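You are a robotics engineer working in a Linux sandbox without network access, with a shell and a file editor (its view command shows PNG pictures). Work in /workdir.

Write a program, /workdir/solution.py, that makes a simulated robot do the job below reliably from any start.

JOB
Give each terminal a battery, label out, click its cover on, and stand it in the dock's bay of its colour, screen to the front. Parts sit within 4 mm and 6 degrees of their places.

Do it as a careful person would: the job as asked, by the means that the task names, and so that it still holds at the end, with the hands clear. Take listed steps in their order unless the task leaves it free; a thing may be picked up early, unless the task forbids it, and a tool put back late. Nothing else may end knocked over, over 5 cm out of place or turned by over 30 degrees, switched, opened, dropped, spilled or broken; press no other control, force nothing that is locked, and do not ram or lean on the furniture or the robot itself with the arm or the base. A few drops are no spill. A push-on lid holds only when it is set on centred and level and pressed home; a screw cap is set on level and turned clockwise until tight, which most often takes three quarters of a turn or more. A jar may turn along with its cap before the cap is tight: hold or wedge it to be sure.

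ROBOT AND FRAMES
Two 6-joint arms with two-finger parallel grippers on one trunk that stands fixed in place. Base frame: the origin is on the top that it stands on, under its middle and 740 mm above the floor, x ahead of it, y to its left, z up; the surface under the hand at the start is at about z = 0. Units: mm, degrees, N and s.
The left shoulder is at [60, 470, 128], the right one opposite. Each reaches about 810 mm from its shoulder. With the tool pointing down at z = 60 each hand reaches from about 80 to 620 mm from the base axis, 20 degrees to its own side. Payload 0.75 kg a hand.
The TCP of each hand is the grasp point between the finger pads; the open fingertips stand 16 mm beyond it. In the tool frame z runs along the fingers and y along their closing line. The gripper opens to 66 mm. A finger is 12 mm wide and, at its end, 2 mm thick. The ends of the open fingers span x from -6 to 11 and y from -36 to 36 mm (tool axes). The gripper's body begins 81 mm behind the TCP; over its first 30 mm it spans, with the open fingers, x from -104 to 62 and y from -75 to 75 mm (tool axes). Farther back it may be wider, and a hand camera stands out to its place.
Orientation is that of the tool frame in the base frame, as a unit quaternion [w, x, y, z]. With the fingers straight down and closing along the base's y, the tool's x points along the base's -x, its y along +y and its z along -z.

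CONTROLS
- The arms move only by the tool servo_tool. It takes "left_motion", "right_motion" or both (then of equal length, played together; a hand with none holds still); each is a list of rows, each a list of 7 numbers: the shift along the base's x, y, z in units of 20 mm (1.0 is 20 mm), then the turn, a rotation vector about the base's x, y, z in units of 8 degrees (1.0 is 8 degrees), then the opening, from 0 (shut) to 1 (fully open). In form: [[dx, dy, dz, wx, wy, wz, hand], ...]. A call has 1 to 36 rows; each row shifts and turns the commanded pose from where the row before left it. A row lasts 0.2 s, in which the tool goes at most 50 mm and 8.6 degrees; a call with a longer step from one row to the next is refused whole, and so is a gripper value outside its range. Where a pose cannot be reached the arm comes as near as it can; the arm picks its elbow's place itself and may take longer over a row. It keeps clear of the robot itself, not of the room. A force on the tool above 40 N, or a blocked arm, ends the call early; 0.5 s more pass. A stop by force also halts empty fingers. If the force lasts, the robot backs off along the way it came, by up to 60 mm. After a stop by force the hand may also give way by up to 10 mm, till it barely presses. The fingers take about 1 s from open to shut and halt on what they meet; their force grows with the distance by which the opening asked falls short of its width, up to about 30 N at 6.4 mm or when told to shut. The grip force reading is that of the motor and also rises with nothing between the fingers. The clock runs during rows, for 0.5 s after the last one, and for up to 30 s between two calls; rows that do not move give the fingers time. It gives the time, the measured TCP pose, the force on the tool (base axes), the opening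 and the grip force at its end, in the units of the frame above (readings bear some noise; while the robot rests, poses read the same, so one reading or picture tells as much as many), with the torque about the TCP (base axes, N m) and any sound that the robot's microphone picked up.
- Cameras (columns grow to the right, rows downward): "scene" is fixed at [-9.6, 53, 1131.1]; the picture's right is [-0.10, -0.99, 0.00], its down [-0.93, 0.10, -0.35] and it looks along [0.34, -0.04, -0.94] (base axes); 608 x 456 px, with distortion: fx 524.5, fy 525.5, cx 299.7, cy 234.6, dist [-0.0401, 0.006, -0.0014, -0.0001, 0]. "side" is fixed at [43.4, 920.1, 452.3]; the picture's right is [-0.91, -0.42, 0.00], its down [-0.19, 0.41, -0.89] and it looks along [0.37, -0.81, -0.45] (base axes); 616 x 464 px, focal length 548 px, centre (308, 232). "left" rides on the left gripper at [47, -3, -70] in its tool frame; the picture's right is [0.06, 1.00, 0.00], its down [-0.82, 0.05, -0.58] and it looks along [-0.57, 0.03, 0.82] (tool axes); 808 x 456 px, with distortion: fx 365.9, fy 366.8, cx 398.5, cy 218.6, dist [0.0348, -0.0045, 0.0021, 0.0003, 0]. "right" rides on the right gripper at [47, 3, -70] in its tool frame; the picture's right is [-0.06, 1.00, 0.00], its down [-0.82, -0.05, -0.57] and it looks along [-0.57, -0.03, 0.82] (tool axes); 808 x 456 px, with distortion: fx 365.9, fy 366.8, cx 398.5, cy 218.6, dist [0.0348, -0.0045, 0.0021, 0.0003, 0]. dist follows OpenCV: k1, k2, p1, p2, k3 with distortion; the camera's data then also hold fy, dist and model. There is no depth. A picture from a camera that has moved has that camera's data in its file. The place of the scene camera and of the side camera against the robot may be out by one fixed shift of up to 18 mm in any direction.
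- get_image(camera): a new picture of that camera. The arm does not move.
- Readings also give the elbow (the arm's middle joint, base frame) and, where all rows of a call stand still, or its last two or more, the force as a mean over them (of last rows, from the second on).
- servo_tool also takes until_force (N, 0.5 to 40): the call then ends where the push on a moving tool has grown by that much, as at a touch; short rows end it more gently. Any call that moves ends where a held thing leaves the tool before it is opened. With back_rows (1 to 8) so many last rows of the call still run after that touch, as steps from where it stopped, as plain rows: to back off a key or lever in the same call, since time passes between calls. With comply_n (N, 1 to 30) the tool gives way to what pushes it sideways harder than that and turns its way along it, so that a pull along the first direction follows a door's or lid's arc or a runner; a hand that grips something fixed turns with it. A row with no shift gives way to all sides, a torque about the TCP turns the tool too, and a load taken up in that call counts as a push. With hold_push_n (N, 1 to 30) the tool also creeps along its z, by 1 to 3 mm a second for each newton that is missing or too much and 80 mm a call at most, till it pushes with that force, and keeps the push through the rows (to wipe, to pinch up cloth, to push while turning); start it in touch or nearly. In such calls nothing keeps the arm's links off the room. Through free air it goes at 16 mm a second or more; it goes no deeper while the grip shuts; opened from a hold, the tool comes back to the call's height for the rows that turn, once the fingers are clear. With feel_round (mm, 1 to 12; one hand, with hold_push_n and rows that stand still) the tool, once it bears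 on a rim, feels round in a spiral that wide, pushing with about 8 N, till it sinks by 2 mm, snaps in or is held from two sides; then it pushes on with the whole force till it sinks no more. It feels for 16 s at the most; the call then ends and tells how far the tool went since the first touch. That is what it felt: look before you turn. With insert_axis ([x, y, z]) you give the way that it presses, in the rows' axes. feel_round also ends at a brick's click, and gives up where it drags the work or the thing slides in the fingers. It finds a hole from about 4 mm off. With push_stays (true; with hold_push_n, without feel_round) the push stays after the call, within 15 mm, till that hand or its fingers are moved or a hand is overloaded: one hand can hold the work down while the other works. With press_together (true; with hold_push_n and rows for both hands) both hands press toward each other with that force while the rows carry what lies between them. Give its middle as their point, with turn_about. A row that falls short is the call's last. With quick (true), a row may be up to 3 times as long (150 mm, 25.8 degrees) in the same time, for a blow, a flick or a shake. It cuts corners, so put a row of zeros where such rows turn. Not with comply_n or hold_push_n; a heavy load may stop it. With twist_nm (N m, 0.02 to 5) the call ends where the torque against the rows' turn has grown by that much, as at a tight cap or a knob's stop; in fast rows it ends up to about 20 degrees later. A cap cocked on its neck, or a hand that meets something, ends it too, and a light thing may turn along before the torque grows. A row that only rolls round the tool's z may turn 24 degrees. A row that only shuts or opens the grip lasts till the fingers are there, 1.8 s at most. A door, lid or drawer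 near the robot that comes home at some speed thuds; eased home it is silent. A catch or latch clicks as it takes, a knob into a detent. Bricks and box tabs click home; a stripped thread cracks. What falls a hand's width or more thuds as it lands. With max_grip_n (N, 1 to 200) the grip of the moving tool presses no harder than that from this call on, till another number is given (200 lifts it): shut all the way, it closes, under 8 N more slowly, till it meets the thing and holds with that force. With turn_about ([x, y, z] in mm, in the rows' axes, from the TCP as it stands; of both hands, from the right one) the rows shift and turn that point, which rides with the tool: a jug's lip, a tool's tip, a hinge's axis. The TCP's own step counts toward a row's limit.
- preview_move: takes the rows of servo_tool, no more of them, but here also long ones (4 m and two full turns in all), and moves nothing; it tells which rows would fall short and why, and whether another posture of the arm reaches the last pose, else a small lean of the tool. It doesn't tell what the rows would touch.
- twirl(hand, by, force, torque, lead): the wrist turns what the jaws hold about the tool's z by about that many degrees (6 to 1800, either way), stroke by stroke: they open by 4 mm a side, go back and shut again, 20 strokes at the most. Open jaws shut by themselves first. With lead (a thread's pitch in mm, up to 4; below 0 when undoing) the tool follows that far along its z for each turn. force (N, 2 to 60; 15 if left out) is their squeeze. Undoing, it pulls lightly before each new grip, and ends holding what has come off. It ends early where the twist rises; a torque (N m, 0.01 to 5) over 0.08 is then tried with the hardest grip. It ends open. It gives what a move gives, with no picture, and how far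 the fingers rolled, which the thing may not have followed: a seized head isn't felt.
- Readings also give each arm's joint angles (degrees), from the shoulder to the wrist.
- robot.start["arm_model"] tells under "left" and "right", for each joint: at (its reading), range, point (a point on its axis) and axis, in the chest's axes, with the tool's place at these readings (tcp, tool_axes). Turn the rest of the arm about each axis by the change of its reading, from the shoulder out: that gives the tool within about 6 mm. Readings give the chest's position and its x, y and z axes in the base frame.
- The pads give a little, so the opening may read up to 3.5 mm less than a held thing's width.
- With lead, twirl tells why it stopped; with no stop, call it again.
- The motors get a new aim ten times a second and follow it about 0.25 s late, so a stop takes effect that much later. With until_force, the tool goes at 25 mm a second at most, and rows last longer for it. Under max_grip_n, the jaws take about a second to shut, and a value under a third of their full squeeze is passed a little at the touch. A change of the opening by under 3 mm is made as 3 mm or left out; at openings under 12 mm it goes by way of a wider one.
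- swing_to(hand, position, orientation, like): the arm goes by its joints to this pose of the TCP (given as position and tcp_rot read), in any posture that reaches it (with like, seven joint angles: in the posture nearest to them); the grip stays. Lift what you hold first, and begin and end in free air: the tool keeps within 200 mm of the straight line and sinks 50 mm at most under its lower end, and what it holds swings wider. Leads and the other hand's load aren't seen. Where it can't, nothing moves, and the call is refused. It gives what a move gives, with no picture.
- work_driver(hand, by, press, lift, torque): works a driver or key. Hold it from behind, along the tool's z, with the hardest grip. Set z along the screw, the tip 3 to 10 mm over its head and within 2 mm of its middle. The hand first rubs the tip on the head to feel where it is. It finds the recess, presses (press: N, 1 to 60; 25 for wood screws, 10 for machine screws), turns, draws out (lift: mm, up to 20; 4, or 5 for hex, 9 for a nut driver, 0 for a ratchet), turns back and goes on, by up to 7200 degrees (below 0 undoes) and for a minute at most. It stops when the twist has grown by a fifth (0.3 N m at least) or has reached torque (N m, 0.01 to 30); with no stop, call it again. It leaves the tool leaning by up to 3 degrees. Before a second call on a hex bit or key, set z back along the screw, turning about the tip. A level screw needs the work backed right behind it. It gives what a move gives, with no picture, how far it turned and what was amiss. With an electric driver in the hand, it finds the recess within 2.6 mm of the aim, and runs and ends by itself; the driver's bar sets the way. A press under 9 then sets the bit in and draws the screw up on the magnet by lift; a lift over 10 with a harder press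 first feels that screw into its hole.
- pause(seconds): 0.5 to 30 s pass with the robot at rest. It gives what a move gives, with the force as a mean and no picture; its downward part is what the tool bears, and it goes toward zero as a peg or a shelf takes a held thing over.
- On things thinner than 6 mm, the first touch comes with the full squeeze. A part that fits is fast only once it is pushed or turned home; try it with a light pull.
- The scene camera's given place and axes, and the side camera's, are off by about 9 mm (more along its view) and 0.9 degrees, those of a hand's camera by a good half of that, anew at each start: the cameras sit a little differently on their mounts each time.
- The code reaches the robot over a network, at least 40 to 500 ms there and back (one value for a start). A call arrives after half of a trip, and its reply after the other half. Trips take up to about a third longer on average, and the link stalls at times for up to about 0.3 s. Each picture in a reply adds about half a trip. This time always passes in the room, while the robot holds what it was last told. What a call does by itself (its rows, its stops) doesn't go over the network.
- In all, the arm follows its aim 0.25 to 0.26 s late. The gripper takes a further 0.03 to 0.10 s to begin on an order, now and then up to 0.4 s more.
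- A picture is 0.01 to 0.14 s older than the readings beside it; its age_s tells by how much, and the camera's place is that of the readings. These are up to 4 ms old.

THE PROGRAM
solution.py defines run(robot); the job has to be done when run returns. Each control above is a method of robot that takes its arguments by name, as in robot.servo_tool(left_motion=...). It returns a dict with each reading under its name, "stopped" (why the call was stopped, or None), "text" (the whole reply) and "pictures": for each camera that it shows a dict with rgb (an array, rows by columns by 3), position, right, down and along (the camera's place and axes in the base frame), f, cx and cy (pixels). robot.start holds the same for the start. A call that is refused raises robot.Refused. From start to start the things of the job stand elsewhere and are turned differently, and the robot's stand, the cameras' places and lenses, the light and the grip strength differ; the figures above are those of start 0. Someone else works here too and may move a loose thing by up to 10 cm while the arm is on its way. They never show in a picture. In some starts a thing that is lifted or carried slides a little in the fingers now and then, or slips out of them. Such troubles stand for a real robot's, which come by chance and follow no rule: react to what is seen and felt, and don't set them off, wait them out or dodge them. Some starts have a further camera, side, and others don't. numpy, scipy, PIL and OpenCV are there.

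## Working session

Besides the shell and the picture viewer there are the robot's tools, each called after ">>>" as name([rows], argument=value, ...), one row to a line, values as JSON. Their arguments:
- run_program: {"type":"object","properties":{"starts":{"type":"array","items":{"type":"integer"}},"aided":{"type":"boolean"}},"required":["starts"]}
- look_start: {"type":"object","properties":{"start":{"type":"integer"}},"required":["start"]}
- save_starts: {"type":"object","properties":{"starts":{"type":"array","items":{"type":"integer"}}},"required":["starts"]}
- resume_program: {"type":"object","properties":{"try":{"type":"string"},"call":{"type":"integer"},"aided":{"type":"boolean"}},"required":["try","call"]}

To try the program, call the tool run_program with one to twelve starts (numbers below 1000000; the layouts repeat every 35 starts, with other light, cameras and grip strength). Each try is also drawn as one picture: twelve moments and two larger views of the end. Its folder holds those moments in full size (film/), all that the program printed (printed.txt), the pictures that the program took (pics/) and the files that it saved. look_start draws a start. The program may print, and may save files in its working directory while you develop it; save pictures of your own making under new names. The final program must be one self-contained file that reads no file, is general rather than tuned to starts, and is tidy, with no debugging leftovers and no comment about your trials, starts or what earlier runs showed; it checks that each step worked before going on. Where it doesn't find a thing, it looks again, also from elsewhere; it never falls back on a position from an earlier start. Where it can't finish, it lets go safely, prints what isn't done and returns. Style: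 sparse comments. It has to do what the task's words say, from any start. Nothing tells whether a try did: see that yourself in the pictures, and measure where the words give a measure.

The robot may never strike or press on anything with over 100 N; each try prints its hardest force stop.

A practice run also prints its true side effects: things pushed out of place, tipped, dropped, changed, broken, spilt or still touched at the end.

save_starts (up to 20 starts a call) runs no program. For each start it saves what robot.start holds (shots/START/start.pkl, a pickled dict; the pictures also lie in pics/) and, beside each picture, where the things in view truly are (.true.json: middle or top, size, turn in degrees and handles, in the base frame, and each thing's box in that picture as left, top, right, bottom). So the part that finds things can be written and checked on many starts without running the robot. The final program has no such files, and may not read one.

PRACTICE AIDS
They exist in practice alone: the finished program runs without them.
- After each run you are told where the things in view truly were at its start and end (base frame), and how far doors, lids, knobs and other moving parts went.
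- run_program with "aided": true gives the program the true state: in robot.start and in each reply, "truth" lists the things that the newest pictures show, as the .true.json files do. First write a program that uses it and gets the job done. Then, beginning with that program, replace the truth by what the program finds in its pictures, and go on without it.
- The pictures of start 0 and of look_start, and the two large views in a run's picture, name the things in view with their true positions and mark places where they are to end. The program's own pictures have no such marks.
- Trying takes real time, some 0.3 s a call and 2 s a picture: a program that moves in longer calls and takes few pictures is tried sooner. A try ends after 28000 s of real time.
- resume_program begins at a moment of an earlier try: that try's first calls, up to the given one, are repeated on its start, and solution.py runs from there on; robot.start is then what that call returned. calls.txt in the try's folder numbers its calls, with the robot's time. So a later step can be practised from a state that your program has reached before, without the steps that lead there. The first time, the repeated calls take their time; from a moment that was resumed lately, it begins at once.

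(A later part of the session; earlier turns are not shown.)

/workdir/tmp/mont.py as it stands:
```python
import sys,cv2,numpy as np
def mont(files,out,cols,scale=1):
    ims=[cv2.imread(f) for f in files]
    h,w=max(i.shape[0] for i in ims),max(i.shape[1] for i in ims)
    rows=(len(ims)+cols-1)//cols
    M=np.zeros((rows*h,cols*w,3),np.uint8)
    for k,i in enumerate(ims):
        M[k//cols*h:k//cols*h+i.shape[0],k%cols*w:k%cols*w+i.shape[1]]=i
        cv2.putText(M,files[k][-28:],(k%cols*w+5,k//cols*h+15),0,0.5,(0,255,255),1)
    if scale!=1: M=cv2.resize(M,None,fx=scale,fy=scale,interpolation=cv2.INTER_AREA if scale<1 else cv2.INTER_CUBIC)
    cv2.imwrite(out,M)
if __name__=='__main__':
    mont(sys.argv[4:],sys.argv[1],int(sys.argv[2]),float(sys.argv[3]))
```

>>> run_program(starts=[0], aided=true)

```text
start 0: the program ran to its end; ended at 50 s after 49 calls; force stops 0; side effects: none; picture: runs/005_start0/film.png
truly, at the start (base frame, mm): red terminal middle [371.0, 238.0, 11.0], turned 103.0 degrees; battery pack middle [509.0, -364.0, 9.0], turned -123.0 degrees; yellow terminal middle [257.0, 470.0, 11.0], turned -127.0 degrees; battery pack middle [411.0, -68.0, 9.0], turned -12.0 degrees; green terminal middle [309.0, 86.0, 11.0], turned 90.0 degrees; battery pack middle [235.0, -196.0, 9.0], turned 98.0 degrees; blue terminal middle [368.0, 333.0, 11.0], turned 88.0 degrees; battery pack middle [237.0, -296.0, 9.0], turned -116.0 degrees; battery cover middle [308.0, -65.0, 6.0], turned -15.0 degrees; battery cover middle [384.0, -209.0, 6.0], turned -73.0 degrees; battery cover middle [390.0, -364.0, 6.0], turned 37.0 degrees; battery cover middle [359.0, -505.0, 6.0], turned 178.0 degrees; terminal leaflet middle [614.0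, 317.0, 133.0], turned -84.0 degrees
truly, at the end (base frame, mm): red terminal middle [306.0, 199.0, 11.0], turned 106.0 degrees; battery pack middle [509.0, -364.0, 9.0], turned -123.0 degrees; yellow terminal middle [257.0, 470.0, 11.0], turned -127.0 degrees; battery pack middle [411.0, -68.0, 9.0], turned -12.0 degrees; green terminal middle [309.0, 86.0, 11.0], turned 90.0 degrees; battery pack middle [235.0, -196.0, 9.0], turned 98.0 degrees; blue terminal middle [368.0, 333.0, 11.0], turned 88.0 degrees; battery pack middle [237.0, -296.0, 9.0], turned -116.0 degrees; battery cover middle [308.0, -65.0, 6.0], turned -15.0 degrees; battery cover middle [384.0, -209.0, 6.0], turned -73.0 degrees; battery cover middle [390.0, -364.0, 6.0], turned 37.0 degrees; battery cover middle [359.0, -505.0, 6.0], turned 178.0 degrees; terminal leaflet middle [614.0, 317.0, 133.0], turned -84.0 degrees
still [-0.5  0.4  0.1  0.1  0.2 -0. ]
still [-0.5  0.4  0.1  0.2  0.2 -0. ]
still [-0.4  0.4  0.1  0.2  0.2 -0. ]
still [-0.4  0.4  0.1  0.2  0.2 -0. ]
still [-0.4  0.4  0.1  0.2  0.2 -0. ]
still [-0.4  0.4  0.1  0.2  0.2 -0. ]
1mm [-0.3  0.4 -1.1  0.1  0.2 -0. ] [6.8, 10.3, 5.3]
1mm [-0.4  0.3 -2.4 -0.   0.3 -0. ] [9.4, 11.1, 7.2]
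1mm [-0.5 -0.1 -5.  -0.2  0.5 -0. ] [11.0, 14.7, 6.8]
1mm [-1.2 -0.1 -6.2 -0.2  0.5 -0. ] [12.0, 15.4, 6.6]
1mm [-2.2  0.  -5.7 -0.2  0.5 -0. ] [13.1, 17.0, 6.2]
1mm [-3.2  0.3 -6.4 -0.2  0.5 -0. ] [12.8, 16.4, 6.6]
back/forth [-5.3  1.7 -5.6 -0.2  0.5  0.3] [11.7, 15.5, 6.2]
back/forth [-5.1  2.1 -6.3 -0.2  0.3  0.3] [10.4, 15.6, 6.1]
back/forth [-4.5  2.1 -7.4 -0.2  0.5  0.2] [10.8, 16.2, 6.0]
back/forth [-4.1  1.6 -5.9 -0.2  0.5  0.2] [11.7, 16.3, 5.4]
right [-2.5 -2.4  8.3  0.3 -0.5 -0.3] [57.7, -2.6, 0.0, 116.6, -0.1, 65.5, 58.0]
right [-1.   0.6  7.3  1.  -0.8 -0.2] [57.8, 3.0, 0.0, 122.1, -0.2, 53.7, 58.1]
right [ 0.  -6.1 -7.8 -0.7  0.3  0.3] [58.1, 25.7, 0.0, 79.9, 0.0, 75.3, 57.8]
right [2.2 1.4 4.3 0.1 0.  0.3] [58.4, 29.6, 0.0, 83.0, 0.1, 67.3, 57.9]
right [-3.9  2.2 -7.5 -0.9  1.6 -0.1] [57.7, 11.7, 0.0, 112.2, 2.5, 37.6, -3.8]
right [-0.1 -0.7  3.9 -1.1 -1.1  0.8] [50.5, 12.5, 0.0, 87.9, -1.5, 79.7, 50.0]
right [ 3.7 -3.9 -2.1 -0.3  0.6 -0.3] [51.1, 26.1, 0.0, 81.3, -27.4, 56.7, 63.3]
right [-3.5  3.6 -0.2  0.5 -0.4 -0.2] [45.1, 36.5, 0.0, 58.8, -7.1, 77.1, 46.4]
right [ 4.3  3.4  1.9 -0.1 -0.1 -0.2] [42.6, -5.1, 0.0, 100.9, -0.1, 84.2, 42.7]
left [-1.4  0.6  1.7 -0.2 -0.2 -0.3] [36.7, 9.4, 0.0, 102.7, 0.1, 67.6, 36.3]
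left [ 0.  -0.3  1.2 -0.5 -0.2 -0.2] [36.7, 13.8, 0.0, 107.1, 0.2, 58.7, 36.4]
left [ -3.7   2.  -10.2   0.9   1.8   0.7] [36.6, 12.7, 0.0, 104.7, 0.5, 64.5, -39.9]
left [ 5.9 -1.2  7.7  1.4 -0.9  1.2] [46.0, -15.8, 0.0, 131.1, -73.6, 42.6, 95.0]
left [ 0.7 -1.8 -0.7  0.  -0.   0. ] [61.3, -24.1, 0.0, 142.4, -94.6, 60.1, 116.9]
```

```bash
cd /workdir; ls runs/005_start0/ runs/005_start0/pics | tr '\n' ' '; python3 tmp/mont.py tmp/m0.png 2 1 $(ls runs/005_start0/pics/*right.png | tail -9 | head -8); python3 tmp/mont.py tmp/m1.png 2 1 $(ls runs/005_start0/pics/*left.png | tail -5)
```

```text
runs/005_start0/: calls.txt film film.png log.pkl pics printed.txt solution.py  runs/005_start0/pics: 000_left.json 000_left.png 000_right.json 000_right.png 000_scene.json 000_scene.png 000_side.json 000_side.png 025_right.json 025_right.png 027_right.json 027_right.png 029_right.json 029_right.png 032_right.json 032_right.png 034_right.json 034_right.png 037_right.json 037_right.png 039_right.json 039_right.png 041_right.json 041_right.png 044_right.json 044_right.png 046_left.json 046_left.png 048_left.json 048_left.png 051_left.json 051_left.png 053_left.json 053_left.png 056_left.json 056_left.png 057_scene.json 057_scene.png 
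```

View /workdir/tmp/m0.png

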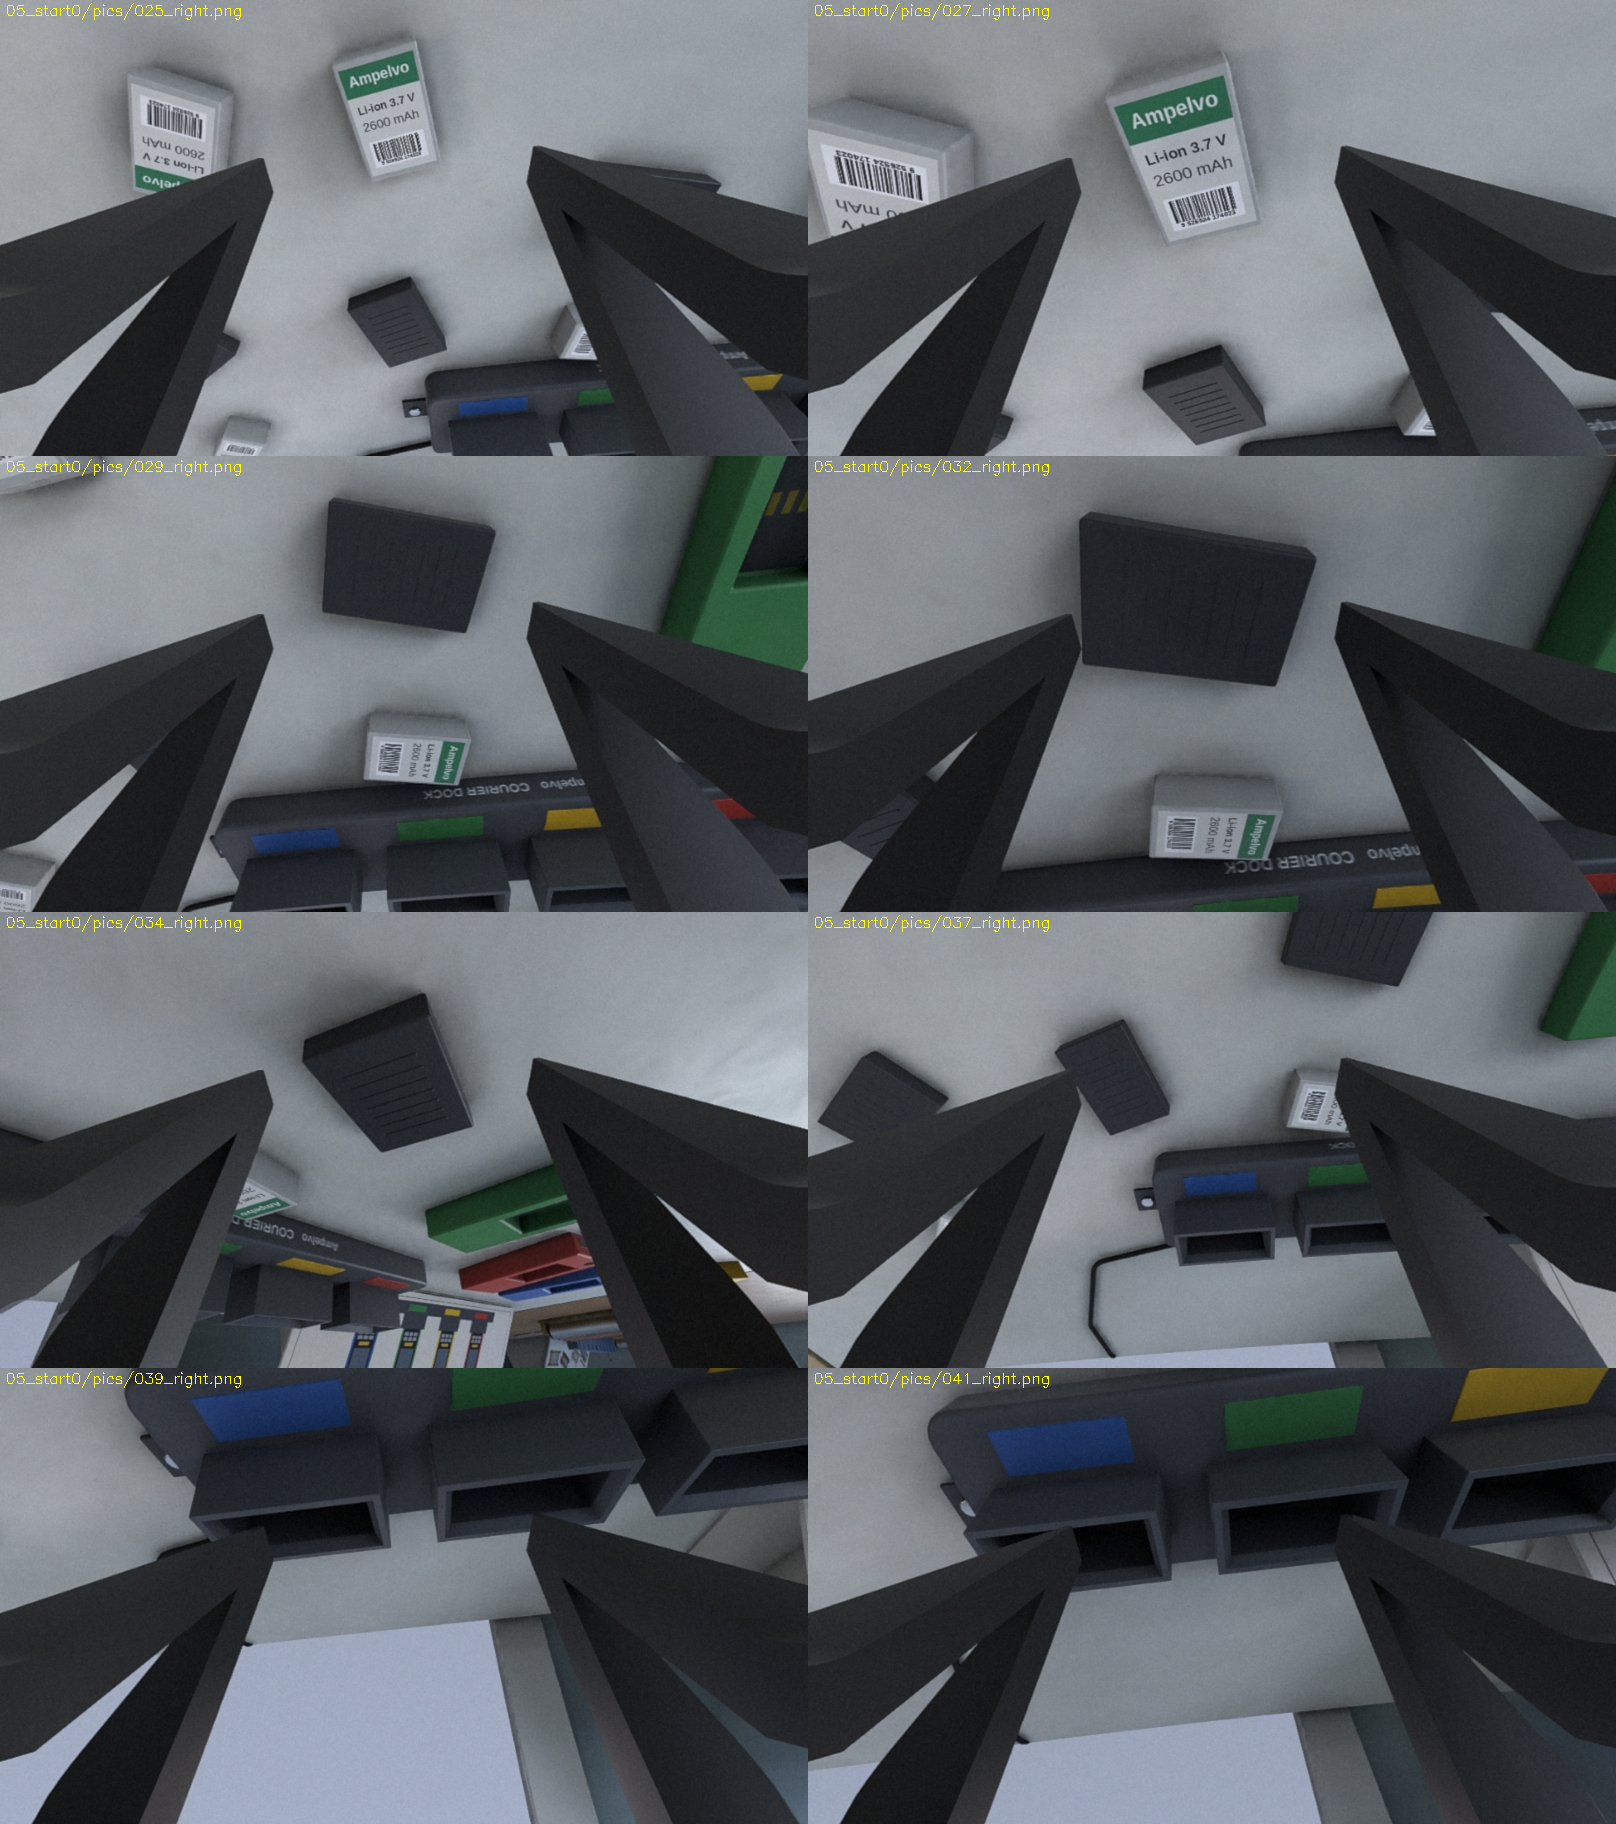

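View /workdir/tmp/m1.png

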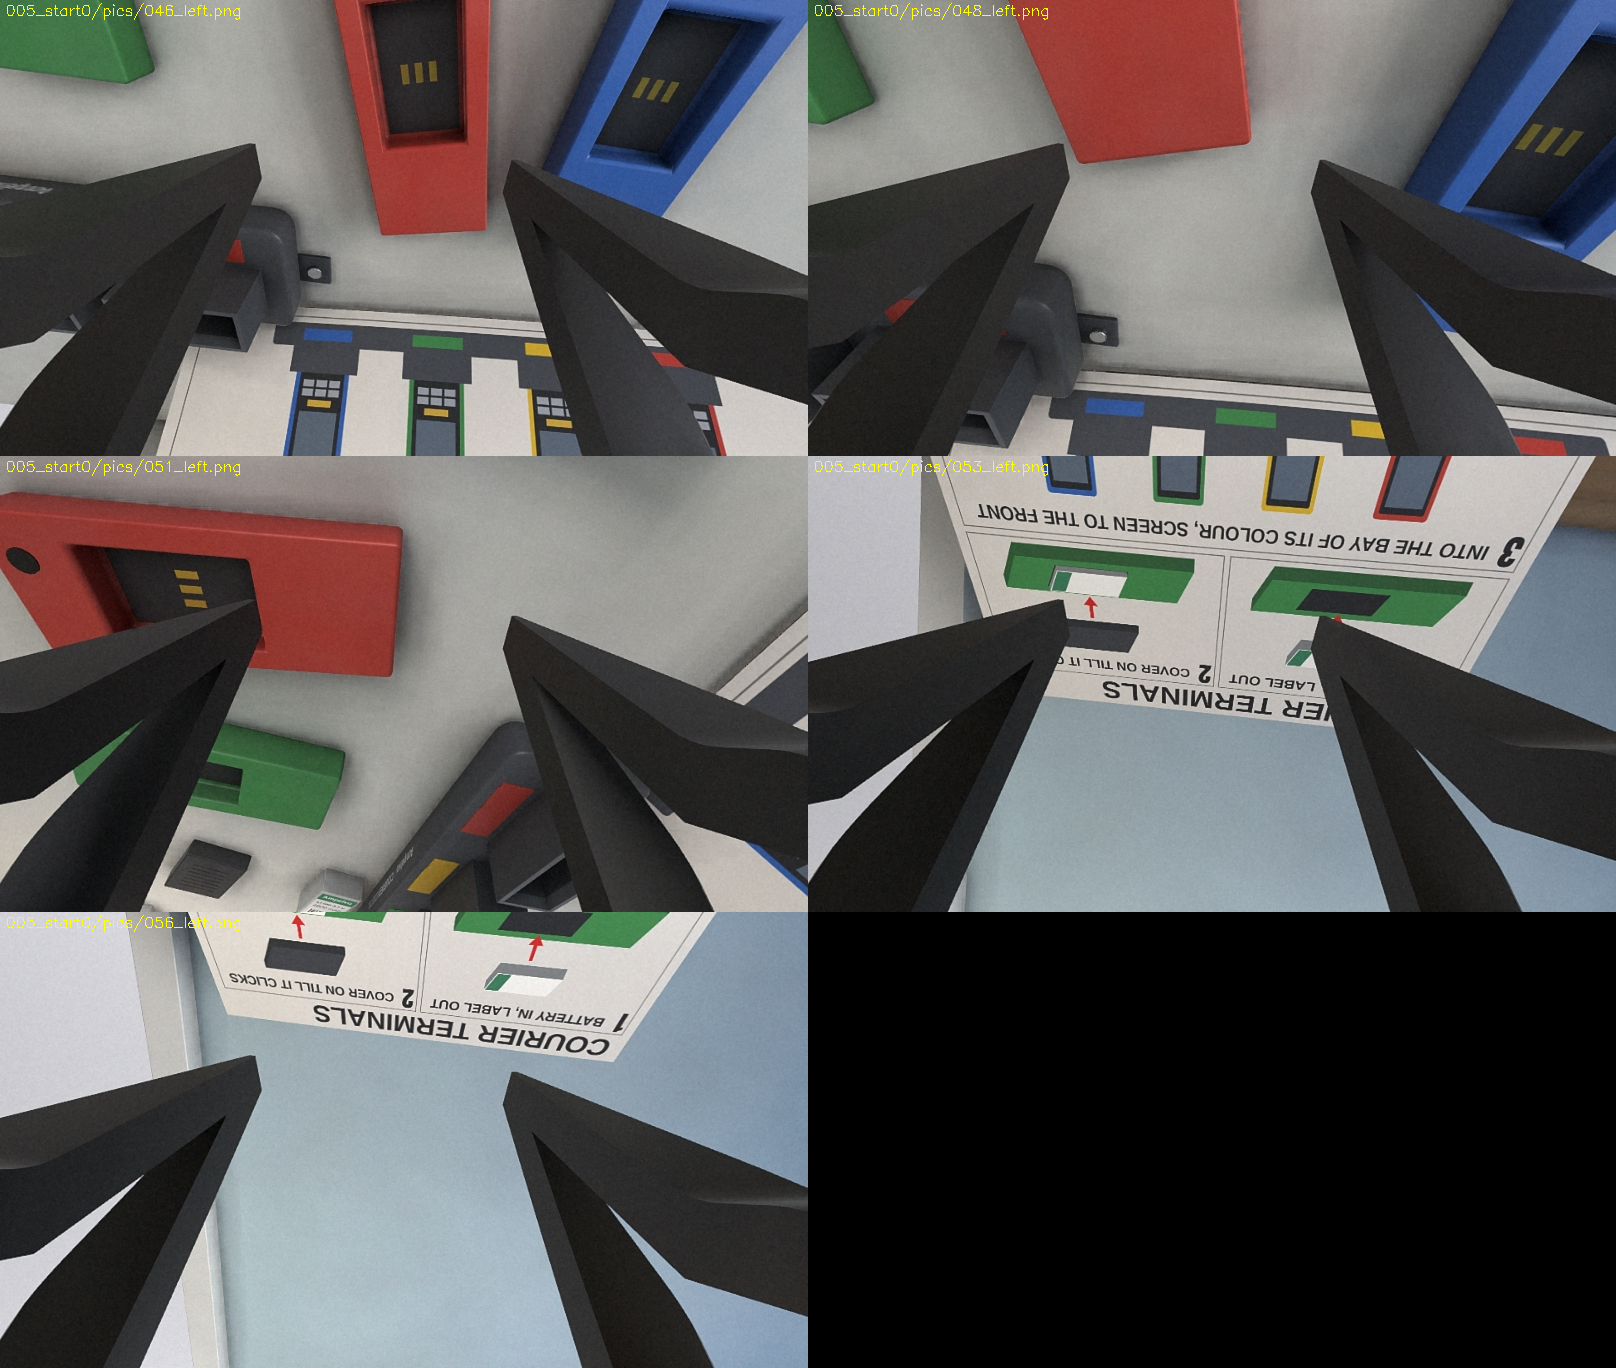

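```bash
cd /workdir; cat > dev/x0.py <<'E'
import numpy as np, time, pickle
from scipy.spatial.transform import Rotation as Ro
np.set_printoptions(precision=1,suppress=True,linewidth=200)
def rotv(v): return Ro.from_rotvec(np.radians(v)).as_matrix()
def logr(R): return np.degrees(Ro.from_matrix(R).as_rotvec())
def pose(R,p):
    T=np.eye(4);T[:3,:3]=R;T[:3,3]=p;return T
DOWN=np.diag([-1.,1,-1])
def down(p,yaw=0,pitch=0): return pose(rotv([0,0,yaw])@rotv([0,-pitch,0])@DOWN,p)
SIDE={'left':1,'right':-1}
def Rx(a): return rotv([a,0,0])
def Ry(a): return rotv([0,a,0])
def Rz(a): return rotv([0,0,a])
TOOL=np.array([[0,0,1.],[0,1,0],[-1,0,0]])
def canon(h,q):
    s=-SIDE[h]; return np.array([s*q[0],q[1],q[3],s*q[4],q[5],s*q[6]])
def fk(h,a):
    R=Rz(a[0])@Ry(a[1]); p=np.array([60,470*SIDE[h],128.])+R@[59.55,0,300]
    R=R@Ry(a[2]-90); p=p+R@[300,0,0]
    R=R@Rx(a[3])@Ry(a[4])@Rx(a[5]); p=p+R@[199.8,0,0]
    return pose(R@TOOL,p)
def ik(h,T):
    w=T[:3,3]-199.8*T[:3,2]-[60,470*SIDE[h],128.]
    a0=np.degrees(np.arctan2(w[1],w[0])); r=np.hypot(w[0],w[1]); d=np.hypot(r,w[2]); L=np.hypot(59.55,300)
    if d>L+300: return None
    el=np.degrees(np.arctan2(w[2],r)); be=np.degrees(np.arccos((L*L+d*d-9e4)/(2*L*d))); ga=np.degrees(np.arccos((9e4+d*d-L*L)/(600*d)))
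    a1=90-(el+be)-np.degrees(np.arctan2(59.55,300)); fore=-(el-ga); a2=fore+90-a1
    M=(Rz(a0)@Ry(fore)).T@T[:3,:3]@TOOL.T
    e=Ro.from_matrix(M).as_euler('XYX',degrees=True)
    return np.array([a0,a1,a2,*e])
def readT(r,h):
    q=r[h+'_tcp_rot'];return pose(Ro.from_quat(list(q[1:])+[q[0]]).as_matrix(),r[h+'_position'])
class Rig:
    def __init__(s,robot):
        s.r=robot; s.last=robot.start; s.log=[]; s.grip={'left':1,'right':1}
        s.cmd={h:s.T(h) for h in('left','right')}
    def T(s,h): return readT(s.last,h)
    def keep(s,kind,arg,r):
        s.log.append((kind,arg,{k:v for k,v in r.items() if k!='text'},{h:s.cmd[h].copy() for h in s.cmd}))
    def servo(s,**k):
        r=s.r.servo_tool(**k); s.last=r; s.keep('servo',k,r)
        if r['stopped']: print('stopped',r['stopped'])
        return r
    def rows(s,h,T,v=40,w_=8,n=1):
        A=s.cmd[h]
        d=T[:3,3]-A[:3,3]; w=logr(T[:3,:3]@A[:3,:3].T)
        n=int(max(n,np.ceil(np.linalg.norm(d)/v),np.ceil(np.linalg.norm(w)/w_)))
        s.cmd[h]=T
        return [list(d/n/20)+list(w/n/8)+[s.grip[h]]]*n
    def go(s,h,T,g=None,hold=1,v=40,**k):
        if g is not None: s.grip[h]=g
        rows=s.rows(h,T,v)+[[0]*6+[s.grip[h]]]*hold
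        return s.servo(**{h+'_motion':rows},**k)
    def err(s,h,T):
        A=s.T(h);return np.r_[A[:3,3]-T[:3,3],logr(A[:3,:3]@T[:3,:3].T)]
    def pic(s,c):
        r=s.r.get_image(camera=c); s.keep('pic',c,r); return r['pictures'][c]
    def save(s): pickle.dump((s.r.start,s.log),open('log.pkl','wb'))
E
python3 - <<'E'
import sys; sys.path.insert(0,'/workdir/dev')
from x0 import *
st,log=pickle.load(open('/workdir/runs/005_start0/log.pkl','rb'))
np.set_printoptions(precision=2)
for e in log[20::4]:
    if e[0]!='servo': continue
    r=e[2]
    for h in ('left','right'):
        a=canon(h,r[h+'_joint angles']);T=readT(r,h);F=fk(h,a)
        print(h,F[:3,3]-T[:3,3],logr(F[:3,:3]@T[:3,:3].T),ik(h,T)-a)
E
cat dev/x0.py > solution.py; cat >> solution.py <<'E'
def run(robot):
    g=Rig(robot); np.set_printoptions(precision=2)
    out=[]
    def both(A,B,hold=1,v=40):
        T={'left':A,'right':B}
        n=max(len(Rig.rows(type('o',(),{'cmd':dict(g.cmd),'grip':g.grip}),h,T[h],v)) for h in T)
        g.servo(**{h+'_motion':g.rows(h,T[h],v,n=n)+[[0]*6+[1]]*hold for h in T})
    a={'left':ik('left',down([300,200,120],-30)),'right':ik('right',down([300,-130,120],30))}
    both(fk('left',a['left']),fk('right',a['right']))
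    for j in range(6):
        for st in [0.2]*9+[-0.2]*14+[0.2]*5+[3,-3,-3,3]:
            for h in a: a[h][j]+=st*(1 if j<3 else 2)
            both(fk('left',a['left']),fk('right',a['right']))
    rng=np.random.default_rng(0)
    for k in range(60):
        c=[down([rng.uniform(200,380),s*rng.uniform(150,400),rng.uniform(100,200)],-s*rng.uniform(0,60),rng.uniform(0,20)) for s in (1,-1)]
        both(*c,hold=2)
        c=[pose(T[:3,:3],T[:3,3]+rng.normal(size=3)*8) for T in c]
        both(*c,hold=2)
    g.save()
E
```

```text
left [-0.05  0.12 -0.2 ] [ 0.03  0.07 -0.08] [-0.02 -0.03 -0.01  0.02 -0.04 -0.1 ]
right [-0.34  0.14  0.28] [0.03 0.11 0.09] [ 0.01  0.01  0.05 -0.13 -0.09  0.14]
left [-0.05  0.12 -0.2 ] [ 0.03  0.07 -0.08] [-0.02 -0.03 -0.01  0.02 -0.04 -0.1 ]
right [ 0.14 -0.25 -0.15] [-0.08  0.13 -0.04] [ 0.06 -0.07  0.09 -0.08 -0.15  0.04]
left [-0.05  0.12 -0.2 ] [ 0.03  0.07 -0.08] [-0.02 -0.03 -0.01  0.02 -0.04 -0.1 ]
right [0.04 0.47 0.49] [ 0.07 -0.1  -0.02] [-0.06  0.03  0.04  0.12  0.05 -0.16]
left [-0.05  0.22 -0.2 ] [ 0.03  0.07 -0.08] [-0.03 -0.01 -0.02  0.02 -0.04 -0.11]
right [ 0.23 -0.28 -0.68] [-0.02  0.16  0.06] [ 0.09 -0.06  0.02 -0.19  0.02  0.23]
left [0.21 0.   0.32] [-0.03 -0.01 -0.08] [-0.03 -0.01  0.08  0.02 -0.04 -0.11]
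right [-0.34  0.47  0.09] [0.04 0.05 0.14] [-0.06 -0.02  0.03 -0.06 -0.03  0.08]
left [-0.1  -0.18  0.08] [0.08 0.01 0.03] [ 0.06 -0.03  0.06 -0.07 -0.09  0.13]
right [-0.04  0.18  0.25] [0.04 0.05 0.04] [ 0.01 -0.02  0.07 -0.06 -0.06  0.06]
left [-0.07 -0.15 -0.4 ] [0.05 0.12 0.01] [ 0.02 -0.06  0.04  0.16 -0.03 -0.14]
right [-0.03  0.12  0.2 ] [ 0.04 -0.07  0.04] [-0.03  0.04 -0.01  0.02  0.04  0.01]
```

>>> run_program(starts=[0,3])

```text
start 0: the program ran to its end; ended at 382 s after 313 calls; force stops 0; side effects: none; picture: runs/006_start0/film.png
truly, at the start (base frame, mm): red terminal middle [371.0, 238.0, 11.0], turned 103.0 degrees; battery pack middle [509.0, -364.0, 9.0], turned -123.0 degrees; yellow terminal middle [257.0, 470.0, 11.0], turned -127.0 degrees; battery pack middle [411.0, -68.0, 9.0], turned -12.0 degrees; green terminal middle [309.0, 86.0, 11.0], turned 90.0 degrees; battery pack middle [235.0, -196.0, 9.0], turned 98.0 degrees; blue terminal middle [368.0, 333.0, 11.0], turned 88.0 degrees; battery pack middle [237.0, -296.0, 9.0], turned -116.0 degrees; battery cover middle [308.0, -65.0, 6.0], turned -15.0 degrees; battery cover middle [384.0, -209.0, 6.0], turned -73.0 degrees; battery cover middle [390.0, -364.0, 6.0], turned 37.0 degrees; battery cover middle [359.0, -505.0, 6.0], turned 178.0 degrees; terminal leaflet middle [614.0, 317.0, 133.0], turned -84.0 degrees
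truly, at the end (base frame, mm): red terminal middle [371.0, 238.0, 11.0], turned 103.0 degrees; battery pack middle [509.0, -364.0, 9.0], turned -123.0 degrees; yellow terminal middle [257.0, 470.0, 11.0], turned -127.0 degrees; battery pack middle [411.0, -68.0, 9.0], turned -12.0 degrees; green terminal middle [309.0, 86.0, 11.0], turned 90.0 degrees; battery pack middle [235.0, -196.0, 9.0], turned 98.0 degrees; blue terminal middle [368.0, 333.0, 11.0], turned 88.0 degrees; battery pack middle [237.0, -296.0, 9.0], turned -116.0 degrees; battery cover middle [308.0, -65.0, 6.0], turned -15.0 degrees; battery cover middle [384.0, -209.0, 6.0], turned -73.0 degrees; battery cover middle [390.0, -364.0, 6.0], turned 37.0 degrees; battery cover middle [359.0, -505.0, 6.0], turned 178.0 degrees; terminal leaflet middle [614.0, 317.0, 133.0], turned -84.0 degrees

start 3: the program ran to its end; ended at 429 s after 313 calls; force stops 0; side effects: none; picture: runs/006_start3/film.png
truly, at the start (base frame, mm): red terminal middle [270.0, 223.0, 11.0], turned -42.0 degrees; battery pack middle [322.0, -22.0, 9.0], turned -35.0 degrees; yellow terminal middle [437.0, 509.0, 11.0], turned 103.0 degrees; battery pack middle [412.0, -465.0, 9.0], turned -95.0 degrees; green terminal middle [343.0, 102.0, 11.0], turned 84.0 degrees; battery pack middle [194.0, -360.0, 9.0], turned -69.0 degrees; blue terminal middle [405.0, 382.0, 11.0], turned 54.0 degrees; battery pack middle [206.0, -117.0, 9.0], turned -1.0 degrees; battery cover middle [385.0, -122.0, 6.0], turned 24.0 degrees; battery cover middle [292.0, -125.0, 6.0], turned -91.0 degrees; battery cover middle [248.0, -236.0, 6.0], turned -171.0 degrees; battery cover middle [500.0, -417.0,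 6.0], turned -101.0 degrees; terminal leaflet middle [629.0, 408.0, 133.0], turned -90.0 degrees
truly, at the end (base frame, mm): red terminal middle [270.0, 223.0, 11.0], turned -42.0 degrees; battery pack middle [322.0, -22.0, 9.0], turned -35.0 degrees; yellow terminal middle [437.0, 509.0, 11.0], turned 103.0 degrees; battery pack middle [412.0, -465.0, 9.0], turned -95.0 degrees; green terminal middle [343.0, 102.0, 11.0], turned 84.0 degrees; battery pack middle [194.0, -360.0, 9.0], turned -69.0 degrees; blue terminal middle [405.0, 382.0, 11.0], turned 54.0 degrees; battery pack middle [206.0, -117.0, 9.0], turned -1.0 degrees; battery cover middle [385.0, -122.0, 6.0], turned 24.0 degrees; battery cover middle [292.0, -125.0, 6.0], turned -91.0 degrees; battery cover middle [248.0, -236.0, 6.0], turned -171.0 degrees; battery cover middle [500.0, -417.0, 6.0], turned -101.0 degrees; terminal leaflet middle [629.0, 408.0, 133.0], turned -90.0 degrees
```

```bash
cd /workdir; cat > dev/plot.py <<'E'
import numpy as np,cv2
COL=[(200,0,0),(0,0,220),(0,150,0),(150,0,150),(0,150,200),(0,0,0),(150,150,0)]
def panel(series,title='',w=400,h=220,line=True,yl=None):
    im=np.full((h,w,3),255,np.uint8)
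    X=np.concatenate([np.asarray(s[0],float) for s in series]);Y=np.concatenate([np.asarray(s[1],float) for s in series])
    x0,x1,y0,y1=np.nanmin(X),np.nanmax(X)+1e-9,np.nanmin(Y),np.nanmax(Y)+1e-9
    if yl: y0,y1=yl
    f=lambda x,y:(int(40+(x-x0)/(x1-x0)*(w-50)),int(h-18-(y-y0)/(y1-y0)*(h-36)))
    if y0<0<y1: cv2.line(im,f(x0,0),f(x1,0),(190,190,190))
    for k,(x,y) in enumerate(series):
        P=[f(a,b) for a,b in zip(x,y) if np.isfinite(b)]
        for i,p in enumerate(P):
            cv2.circle(im,p,2 if not line else 1,COL[k%7],-1)
            if line and i: cv2.line(im,P[i-1],p,COL[k%7])
    for t,p in((f'{y1:.2f}',(0,22)),(f'{y0:.2f}',(0,h-18)),(f'{x0:.1f}',(35,h-3)),(f'{x1:.1f}',(w-45,h-3)),(title,(80,12))): cv2.putText(im,t,p,0,0.38,(0,0,0))
    return im
def grid(ps,cols,out):
    while len(ps)%cols: ps.append(np.zeros_like(ps[0]))
    cv2.imwrite(out,np.vstack([np.hstack(ps[i:i+cols]) for i in range(0,len(ps),cols)]))
E
python3 - <<'E'
import sys; sys.path.insert(0,'/workdir/dev')
from x0 import *; from plot import *
np.set_printoptions(precision=2)
ps=[];D={}
for s in (0,3):
    st,log=pickle.load(open(f'/workdir/runs/006_start{s}/log.pkl','rb'))
    for h in('left','right'):
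        C=np.array([ik(h,e[3][h]) for e in log]);M=np.array([ik(h,readT(e[2],h)) for e in log]);D[s,h]=C,M
for j in range(6):
    sl=slice(j*32,j*32+33)
    ps.append(panel([(C[sl,j]-C[0,j],M[sl,j]-C[0,j]) for C,M in D.values()],f'j{j} meas vs cmd'))
for j in range(6):
    ps.append(panel([(np.clip(np.diff(C[:,j])[192:],-6,6),(M-C)[193:,j]) for C,M in D.values()],f'j{j} err vs step',line=False))
grid(ps,3,'/workdir/tmp/m0.png')
E
```

```text
(no output)
```

View /workdir/tmp/m0.png

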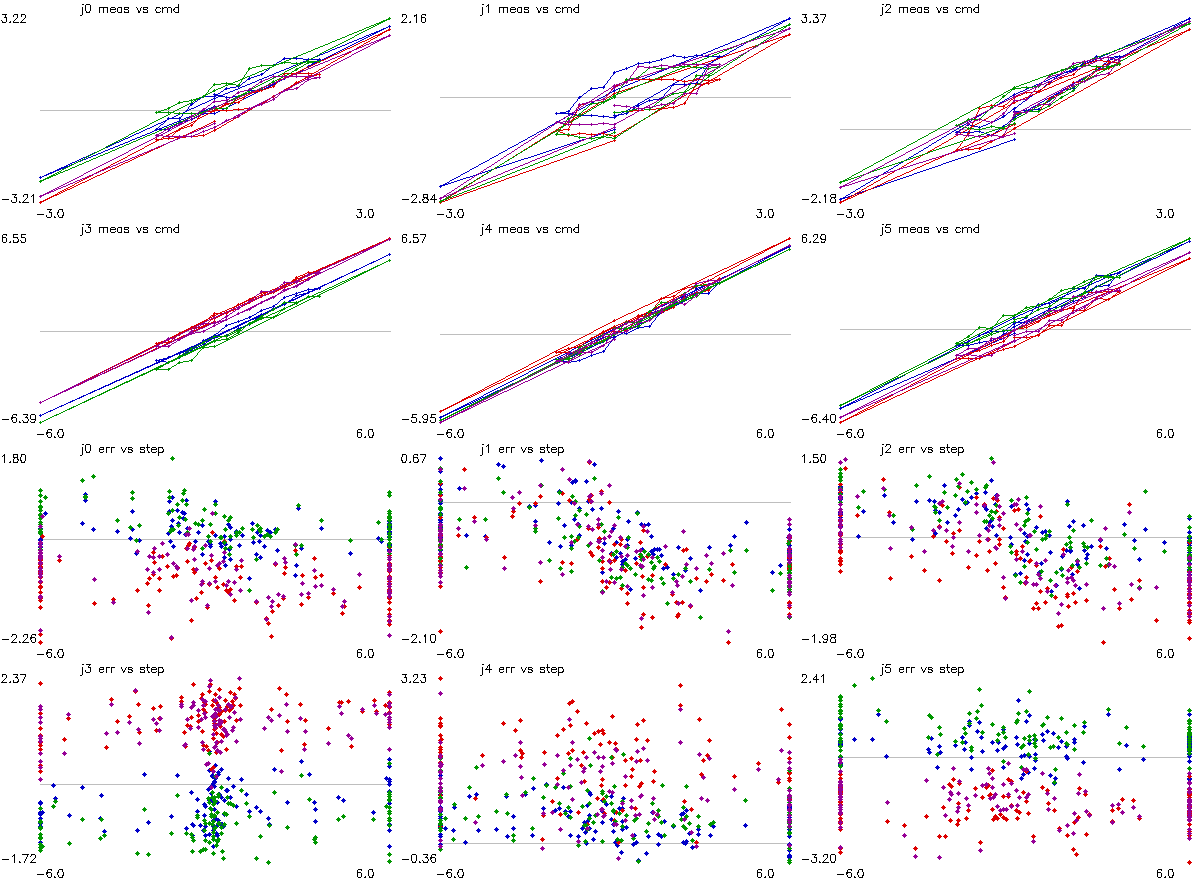

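```bash
cd /workdir; python3 - <<'E'
import sys; sys.path.insert(0,'/workdir/dev')
from x0 import *; from plot import *
np.set_printoptions(precision=2)
ps=[];D={}
for s in (0,3):
    st,log=pickle.load(open(f'/workdir/runs/006_start{s}/log.pkl','rb'))
    for h in('left','right'):
        E=np.array([np.r_[readT(e[2],h)[:3,3]-e[3][h][:3,3],logr(readT(e[2],h)[:3,:3]@e[3][h][:3,:3].T)] for e in log]);D[s,h]=E
for j in range(6):
    ps.append(panel([(np.arange(len(E)),E[:,j]) for E in D.values()],f'cart{j} err',w=600))
grid(ps,2,'/workdir/tmp/m0.png')
E
```

```text
(no output)
```

View /workdir/tmp/m0.png

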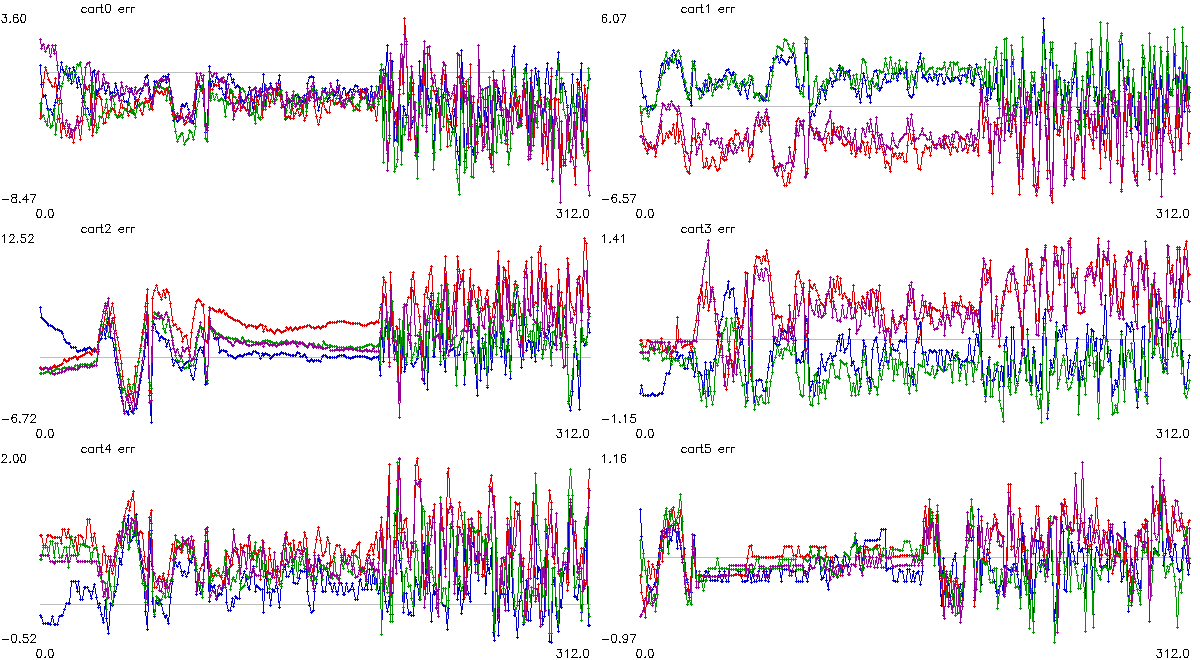

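```bash
cd /workdir; cat dev/x0.py > solution.py; cat >> solution.py <<'E'
def run(robot):
    g=Rig(robot)
    rng=np.random.default_rng(int(robot.start['left_position'][0]*10))
    tr=robot.start['truth']
    def jgo(h,T):
        a0=ik(h,g.cmd[h]);a1=ik(h,T);n=int(np.abs(a1-a0).max()/5)+2
        rows=[]
        for k in range(1,n+1): rows+=g.rows(h,fk(h,a0+(a1-a0)*k/n))
        rows+=[[0]*6+[1]]*2
        for i in range(0,len(rows),36): g.servo(**{h+'_motion':rows[i:i+36]})
    park={h:down([250,SIDE[h]*450,250],0) for h in SIDE}
    for h in SIDE: jgo(h,park[h])
    g.pic('scene')
    lead=[t for t in tr if 'leaflet' in t['name']][0]['centre'][0]
    for h in SIDE:
        k=0
        while k<30:
            t=tr[rng.integers(len(tr)-1)]
            c=np.array(t['centre'],float)
            if rng.random()<0.25: c=np.array([lead-150,rng.uniform(-120,120),30.])
            az=np.degrees(np.arctan2(c[1]-470*SIDE[h],c[0]-60))
            R=rotv([0,0,az])@rotv([rng.normal()*8,-rng.uniform(-10,25),0])@rotv([0,0,rng.uniform(-110,110)])@DOWN
            d=rng.uniform(150,300)
            look=R@np.array([-0.42,0,0.91])
            p=c-look*d-R@[47,0,-70]
            T=pose(R,p);a=ik(h,T)
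            if a is None or p[2]<105 or p[0]>lead-210 or p[0]<170 or abs(a[5])>150 or a[2]<35 or a[2]>150 or a[4]>115 or a[4]<20: continue
            jgo(h,T); g.pic(h); k+=1
        jgo(h,park[h])
    g.pic('scene')
    g.save()
E
```

```text
(no output)
```

>>> run_program(starts=[0,1,7], aided=true)

```text
start 0: the program ran to its end; ended at 343 s after 133 calls; force stops 0; side effects: none; picture: runs/007_start0/film.png
truly, at the start (base frame, mm): red terminal middle [371.0, 238.0, 11.0], turned 103.0 degrees; battery pack middle [509.0, -364.0, 9.0], turned -123.0 degrees; yellow terminal middle [257.0, 470.0, 11.0], turned -127.0 degrees; battery pack middle [411.0, -68.0, 9.0], turned -12.0 degrees; green terminal middle [309.0, 86.0, 11.0], turned 90.0 degrees; battery pack middle [235.0, -196.0, 9.0], turned 98.0 degrees; blue terminal middle [368.0, 333.0, 11.0], turned 88.0 degrees; battery pack middle [237.0, -296.0, 9.0], turned -116.0 degrees; battery cover middle [308.0, -65.0, 6.0], turned -15.0 degrees; battery cover middle [384.0, -209.0, 6.0], turned -73.0 degrees; battery cover middle [390.0, -364.0, 6.0], turned 37.0 degrees; battery cover middle [359.0, -505.0, 6.0], turned 178.0 degrees; terminal leaflet middle [614.0, 317.0, 133.0], turned -84.0 degrees
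truly, at the end (base frame, mm): red terminal middle [371.0, 238.0, 11.0], turned 103.0 degrees; battery pack middle [509.0, -364.0, 9.0], turned -123.0 degrees; yellow terminal middle [257.0, 470.0, 11.0], turned -127.0 degrees; battery pack middle [411.0, -68.0, 9.0], turned -12.0 degrees; green terminal middle [309.0, 86.0, 11.0], turned 90.0 degrees; battery pack middle [235.0, -196.0, 9.0], turned 98.0 degrees; blue terminal middle [368.0, 333.0, 11.0], turned 88.0 degrees; battery pack middle [237.0, -296.0, 9.0], turned -116.0 degrees; battery cover middle [308.0, -65.0, 6.0], turned -15.0 degrees; battery cover middle [384.0, -209.0, 6.0], turned -73.0 degrees; battery cover middle [390.0, -364.0, 6.0], turned 37.0 degrees; battery cover middle [359.0, -505.0, 6.0], turned 178.0 degrees; terminal leaflet middle [614.0, 317.0, 133.0], turned -84.0 degrees

start 1: the program ran to its end; ended at 385 s after 135 calls; force stops 0; side effects: none; picture: runs/007_start1/film.png
truly, at the start (base frame, mm): red terminal middle [338.0, 243.0, 11.0], turned 93.0 degrees; battery pack middle [356.0, 86.0, 9.0], turned 83.0 degrees; yellow terminal middle [349.0, 487.0, 11.0], turned -79.0 degrees; battery pack middle [247.0, -460.0, 9.0], turned -42.0 degrees; green terminal middle [238.0, 51.0, 11.0], turned 90.0 degrees; battery pack middle [230.0, -363.0, 9.0], turned 78.0 degrees; blue terminal middle [369.0, 333.0, 11.0], turned 86.0 degrees; battery pack middle [124.0, -106.0, 9.0], turned 80.0 degrees; battery cover middle [334.0, -74.0, 6.0], turned 180.0 degrees; battery cover middle [321.0, -162.0, 6.0], turned -116.0 degrees; battery cover middle [351.0, -292.0, 6.0], turned -122.0 degrees; battery cover middle [497.0, -478.0, 6.0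], turned 31.0 degrees; terminal leaflet middle [639.0, 316.0, 133.0], turned -90.0 degrees
truly, at the end (base frame, mm): red terminal middle [338.0, 243.0, 11.0], turned 93.0 degrees; battery pack middle [356.0, 86.0, 9.0], turned 83.0 degrees; yellow terminal middle [349.0, 487.0, 11.0], turned -79.0 degrees; battery pack middle [247.0, -460.0, 9.0], turned -42.0 degrees; green terminal middle [238.0, 51.0, 11.0], turned 90.0 degrees; battery pack middle [230.0, -363.0, 9.0], turned 78.0 degrees; blue terminal middle [369.0, 333.0, 11.0], turned 86.0 degrees; battery pack middle [124.0, -106.0, 9.0], turned 80.0 degrees; battery cover middle [334.0, -74.0, 6.0], turned 180.0 degrees; battery cover middle [321.0, -162.0, 6.0], turned -116.0 degrees; battery cover middle [351.0, -292.0, 6.0], turned -122.0 degrees; battery cover middle [497.0, -478.0, 6.0], turned 31.0 degrees; terminal leaflet middle [639.0, 316.0, 133.0], turned -90.0 degrees; steel roller middle [455.0, 775.0, 24.0], turned -90.0 degrees

start 7: the program ran to its end; ended at 345 s after 134 calls; force stops 0; side effects: none; picture: runs/007_start7/film.png
truly, at the start (base frame, mm): red terminal middle [358.0, 285.0, 11.0], turned 95.0 degrees; battery pack middle [492.0, -340.0, 9.0], turned 161.0 degrees; yellow terminal middle [346.0, 534.0, 11.0], turned 145.0 degrees; battery pack middle [155.0, -218.0, 9.0], turned 28.0 degrees; green terminal middle [247.0, 151.0, 11.0], turned 115.0 degrees; battery pack middle [359.0, 36.0, 9.0], turned -44.0 degrees; blue terminal middle [398.0, 383.0, 11.0], turned 102.0 degrees; battery pack middle [295.0, -375.0, 9.0], turned 170.0 degrees; battery cover middle [321.0, -55.0, 6.0], turned 100.0 degrees; battery cover middle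 [497.0, -238.0, 6.0], turned -97.0 degrees; battery cover middle [389.0, -243.0, 6.0], turned 90.0 degrees; battery cover middle [373.0, -377.0, 6.0], turned -96.0 degrees; terminal leaflet middle [629.0, 408.0, 133.0], turned -90.0 degrees
truly, at the end (base frame, mm): red terminal middle [358.0, 285.0, 11.0], turned 95.0 degrees; battery pack middle [492.0, -340.0, 9.0], turned 161.0 degrees; yellow terminal middle [346.0, 534.0, 11.0], turned 145.0 degrees; battery pack middle [155.0, -218.0, 9.0], turned 28.0 degrees; green terminal middle [247.0, 151.0, 11.0], turned 115.0 degrees; battery pack middle [359.0, 36.0, 9.0], turned -44.0 degrees; blue terminal middle [398.0, 383.0, 11.0], turned 102.0 degrees; battery pack middle [295.0, -375.0, 9.0], turned 170.0 degrees; battery cover middle [321.0, -55.0, 6.0], turned 100.0 degrees; battery cover middle [497.0, -238.0, 6.0], turned -97.0 degrees; battery cover middle [389.0, -243.0, 6.0], turned 90.0 degrees; battery cover middle [373.0, -377.0, 6.0], turned -96.0 degrees; terminal leaflet middle [629.0, 408.0, 133.0], turned -90.0 degrees
```

```bash
cd /workdir
python3 tmp/mont.py tmp/m0.png 5 0.45 $(ls runs/007_start1/pics/0*left.png | tail -n +2 | head -15) $(ls runs/007_start1/pics/*right.png | tail -n +2| head -15)
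```

```text
(no output)
```

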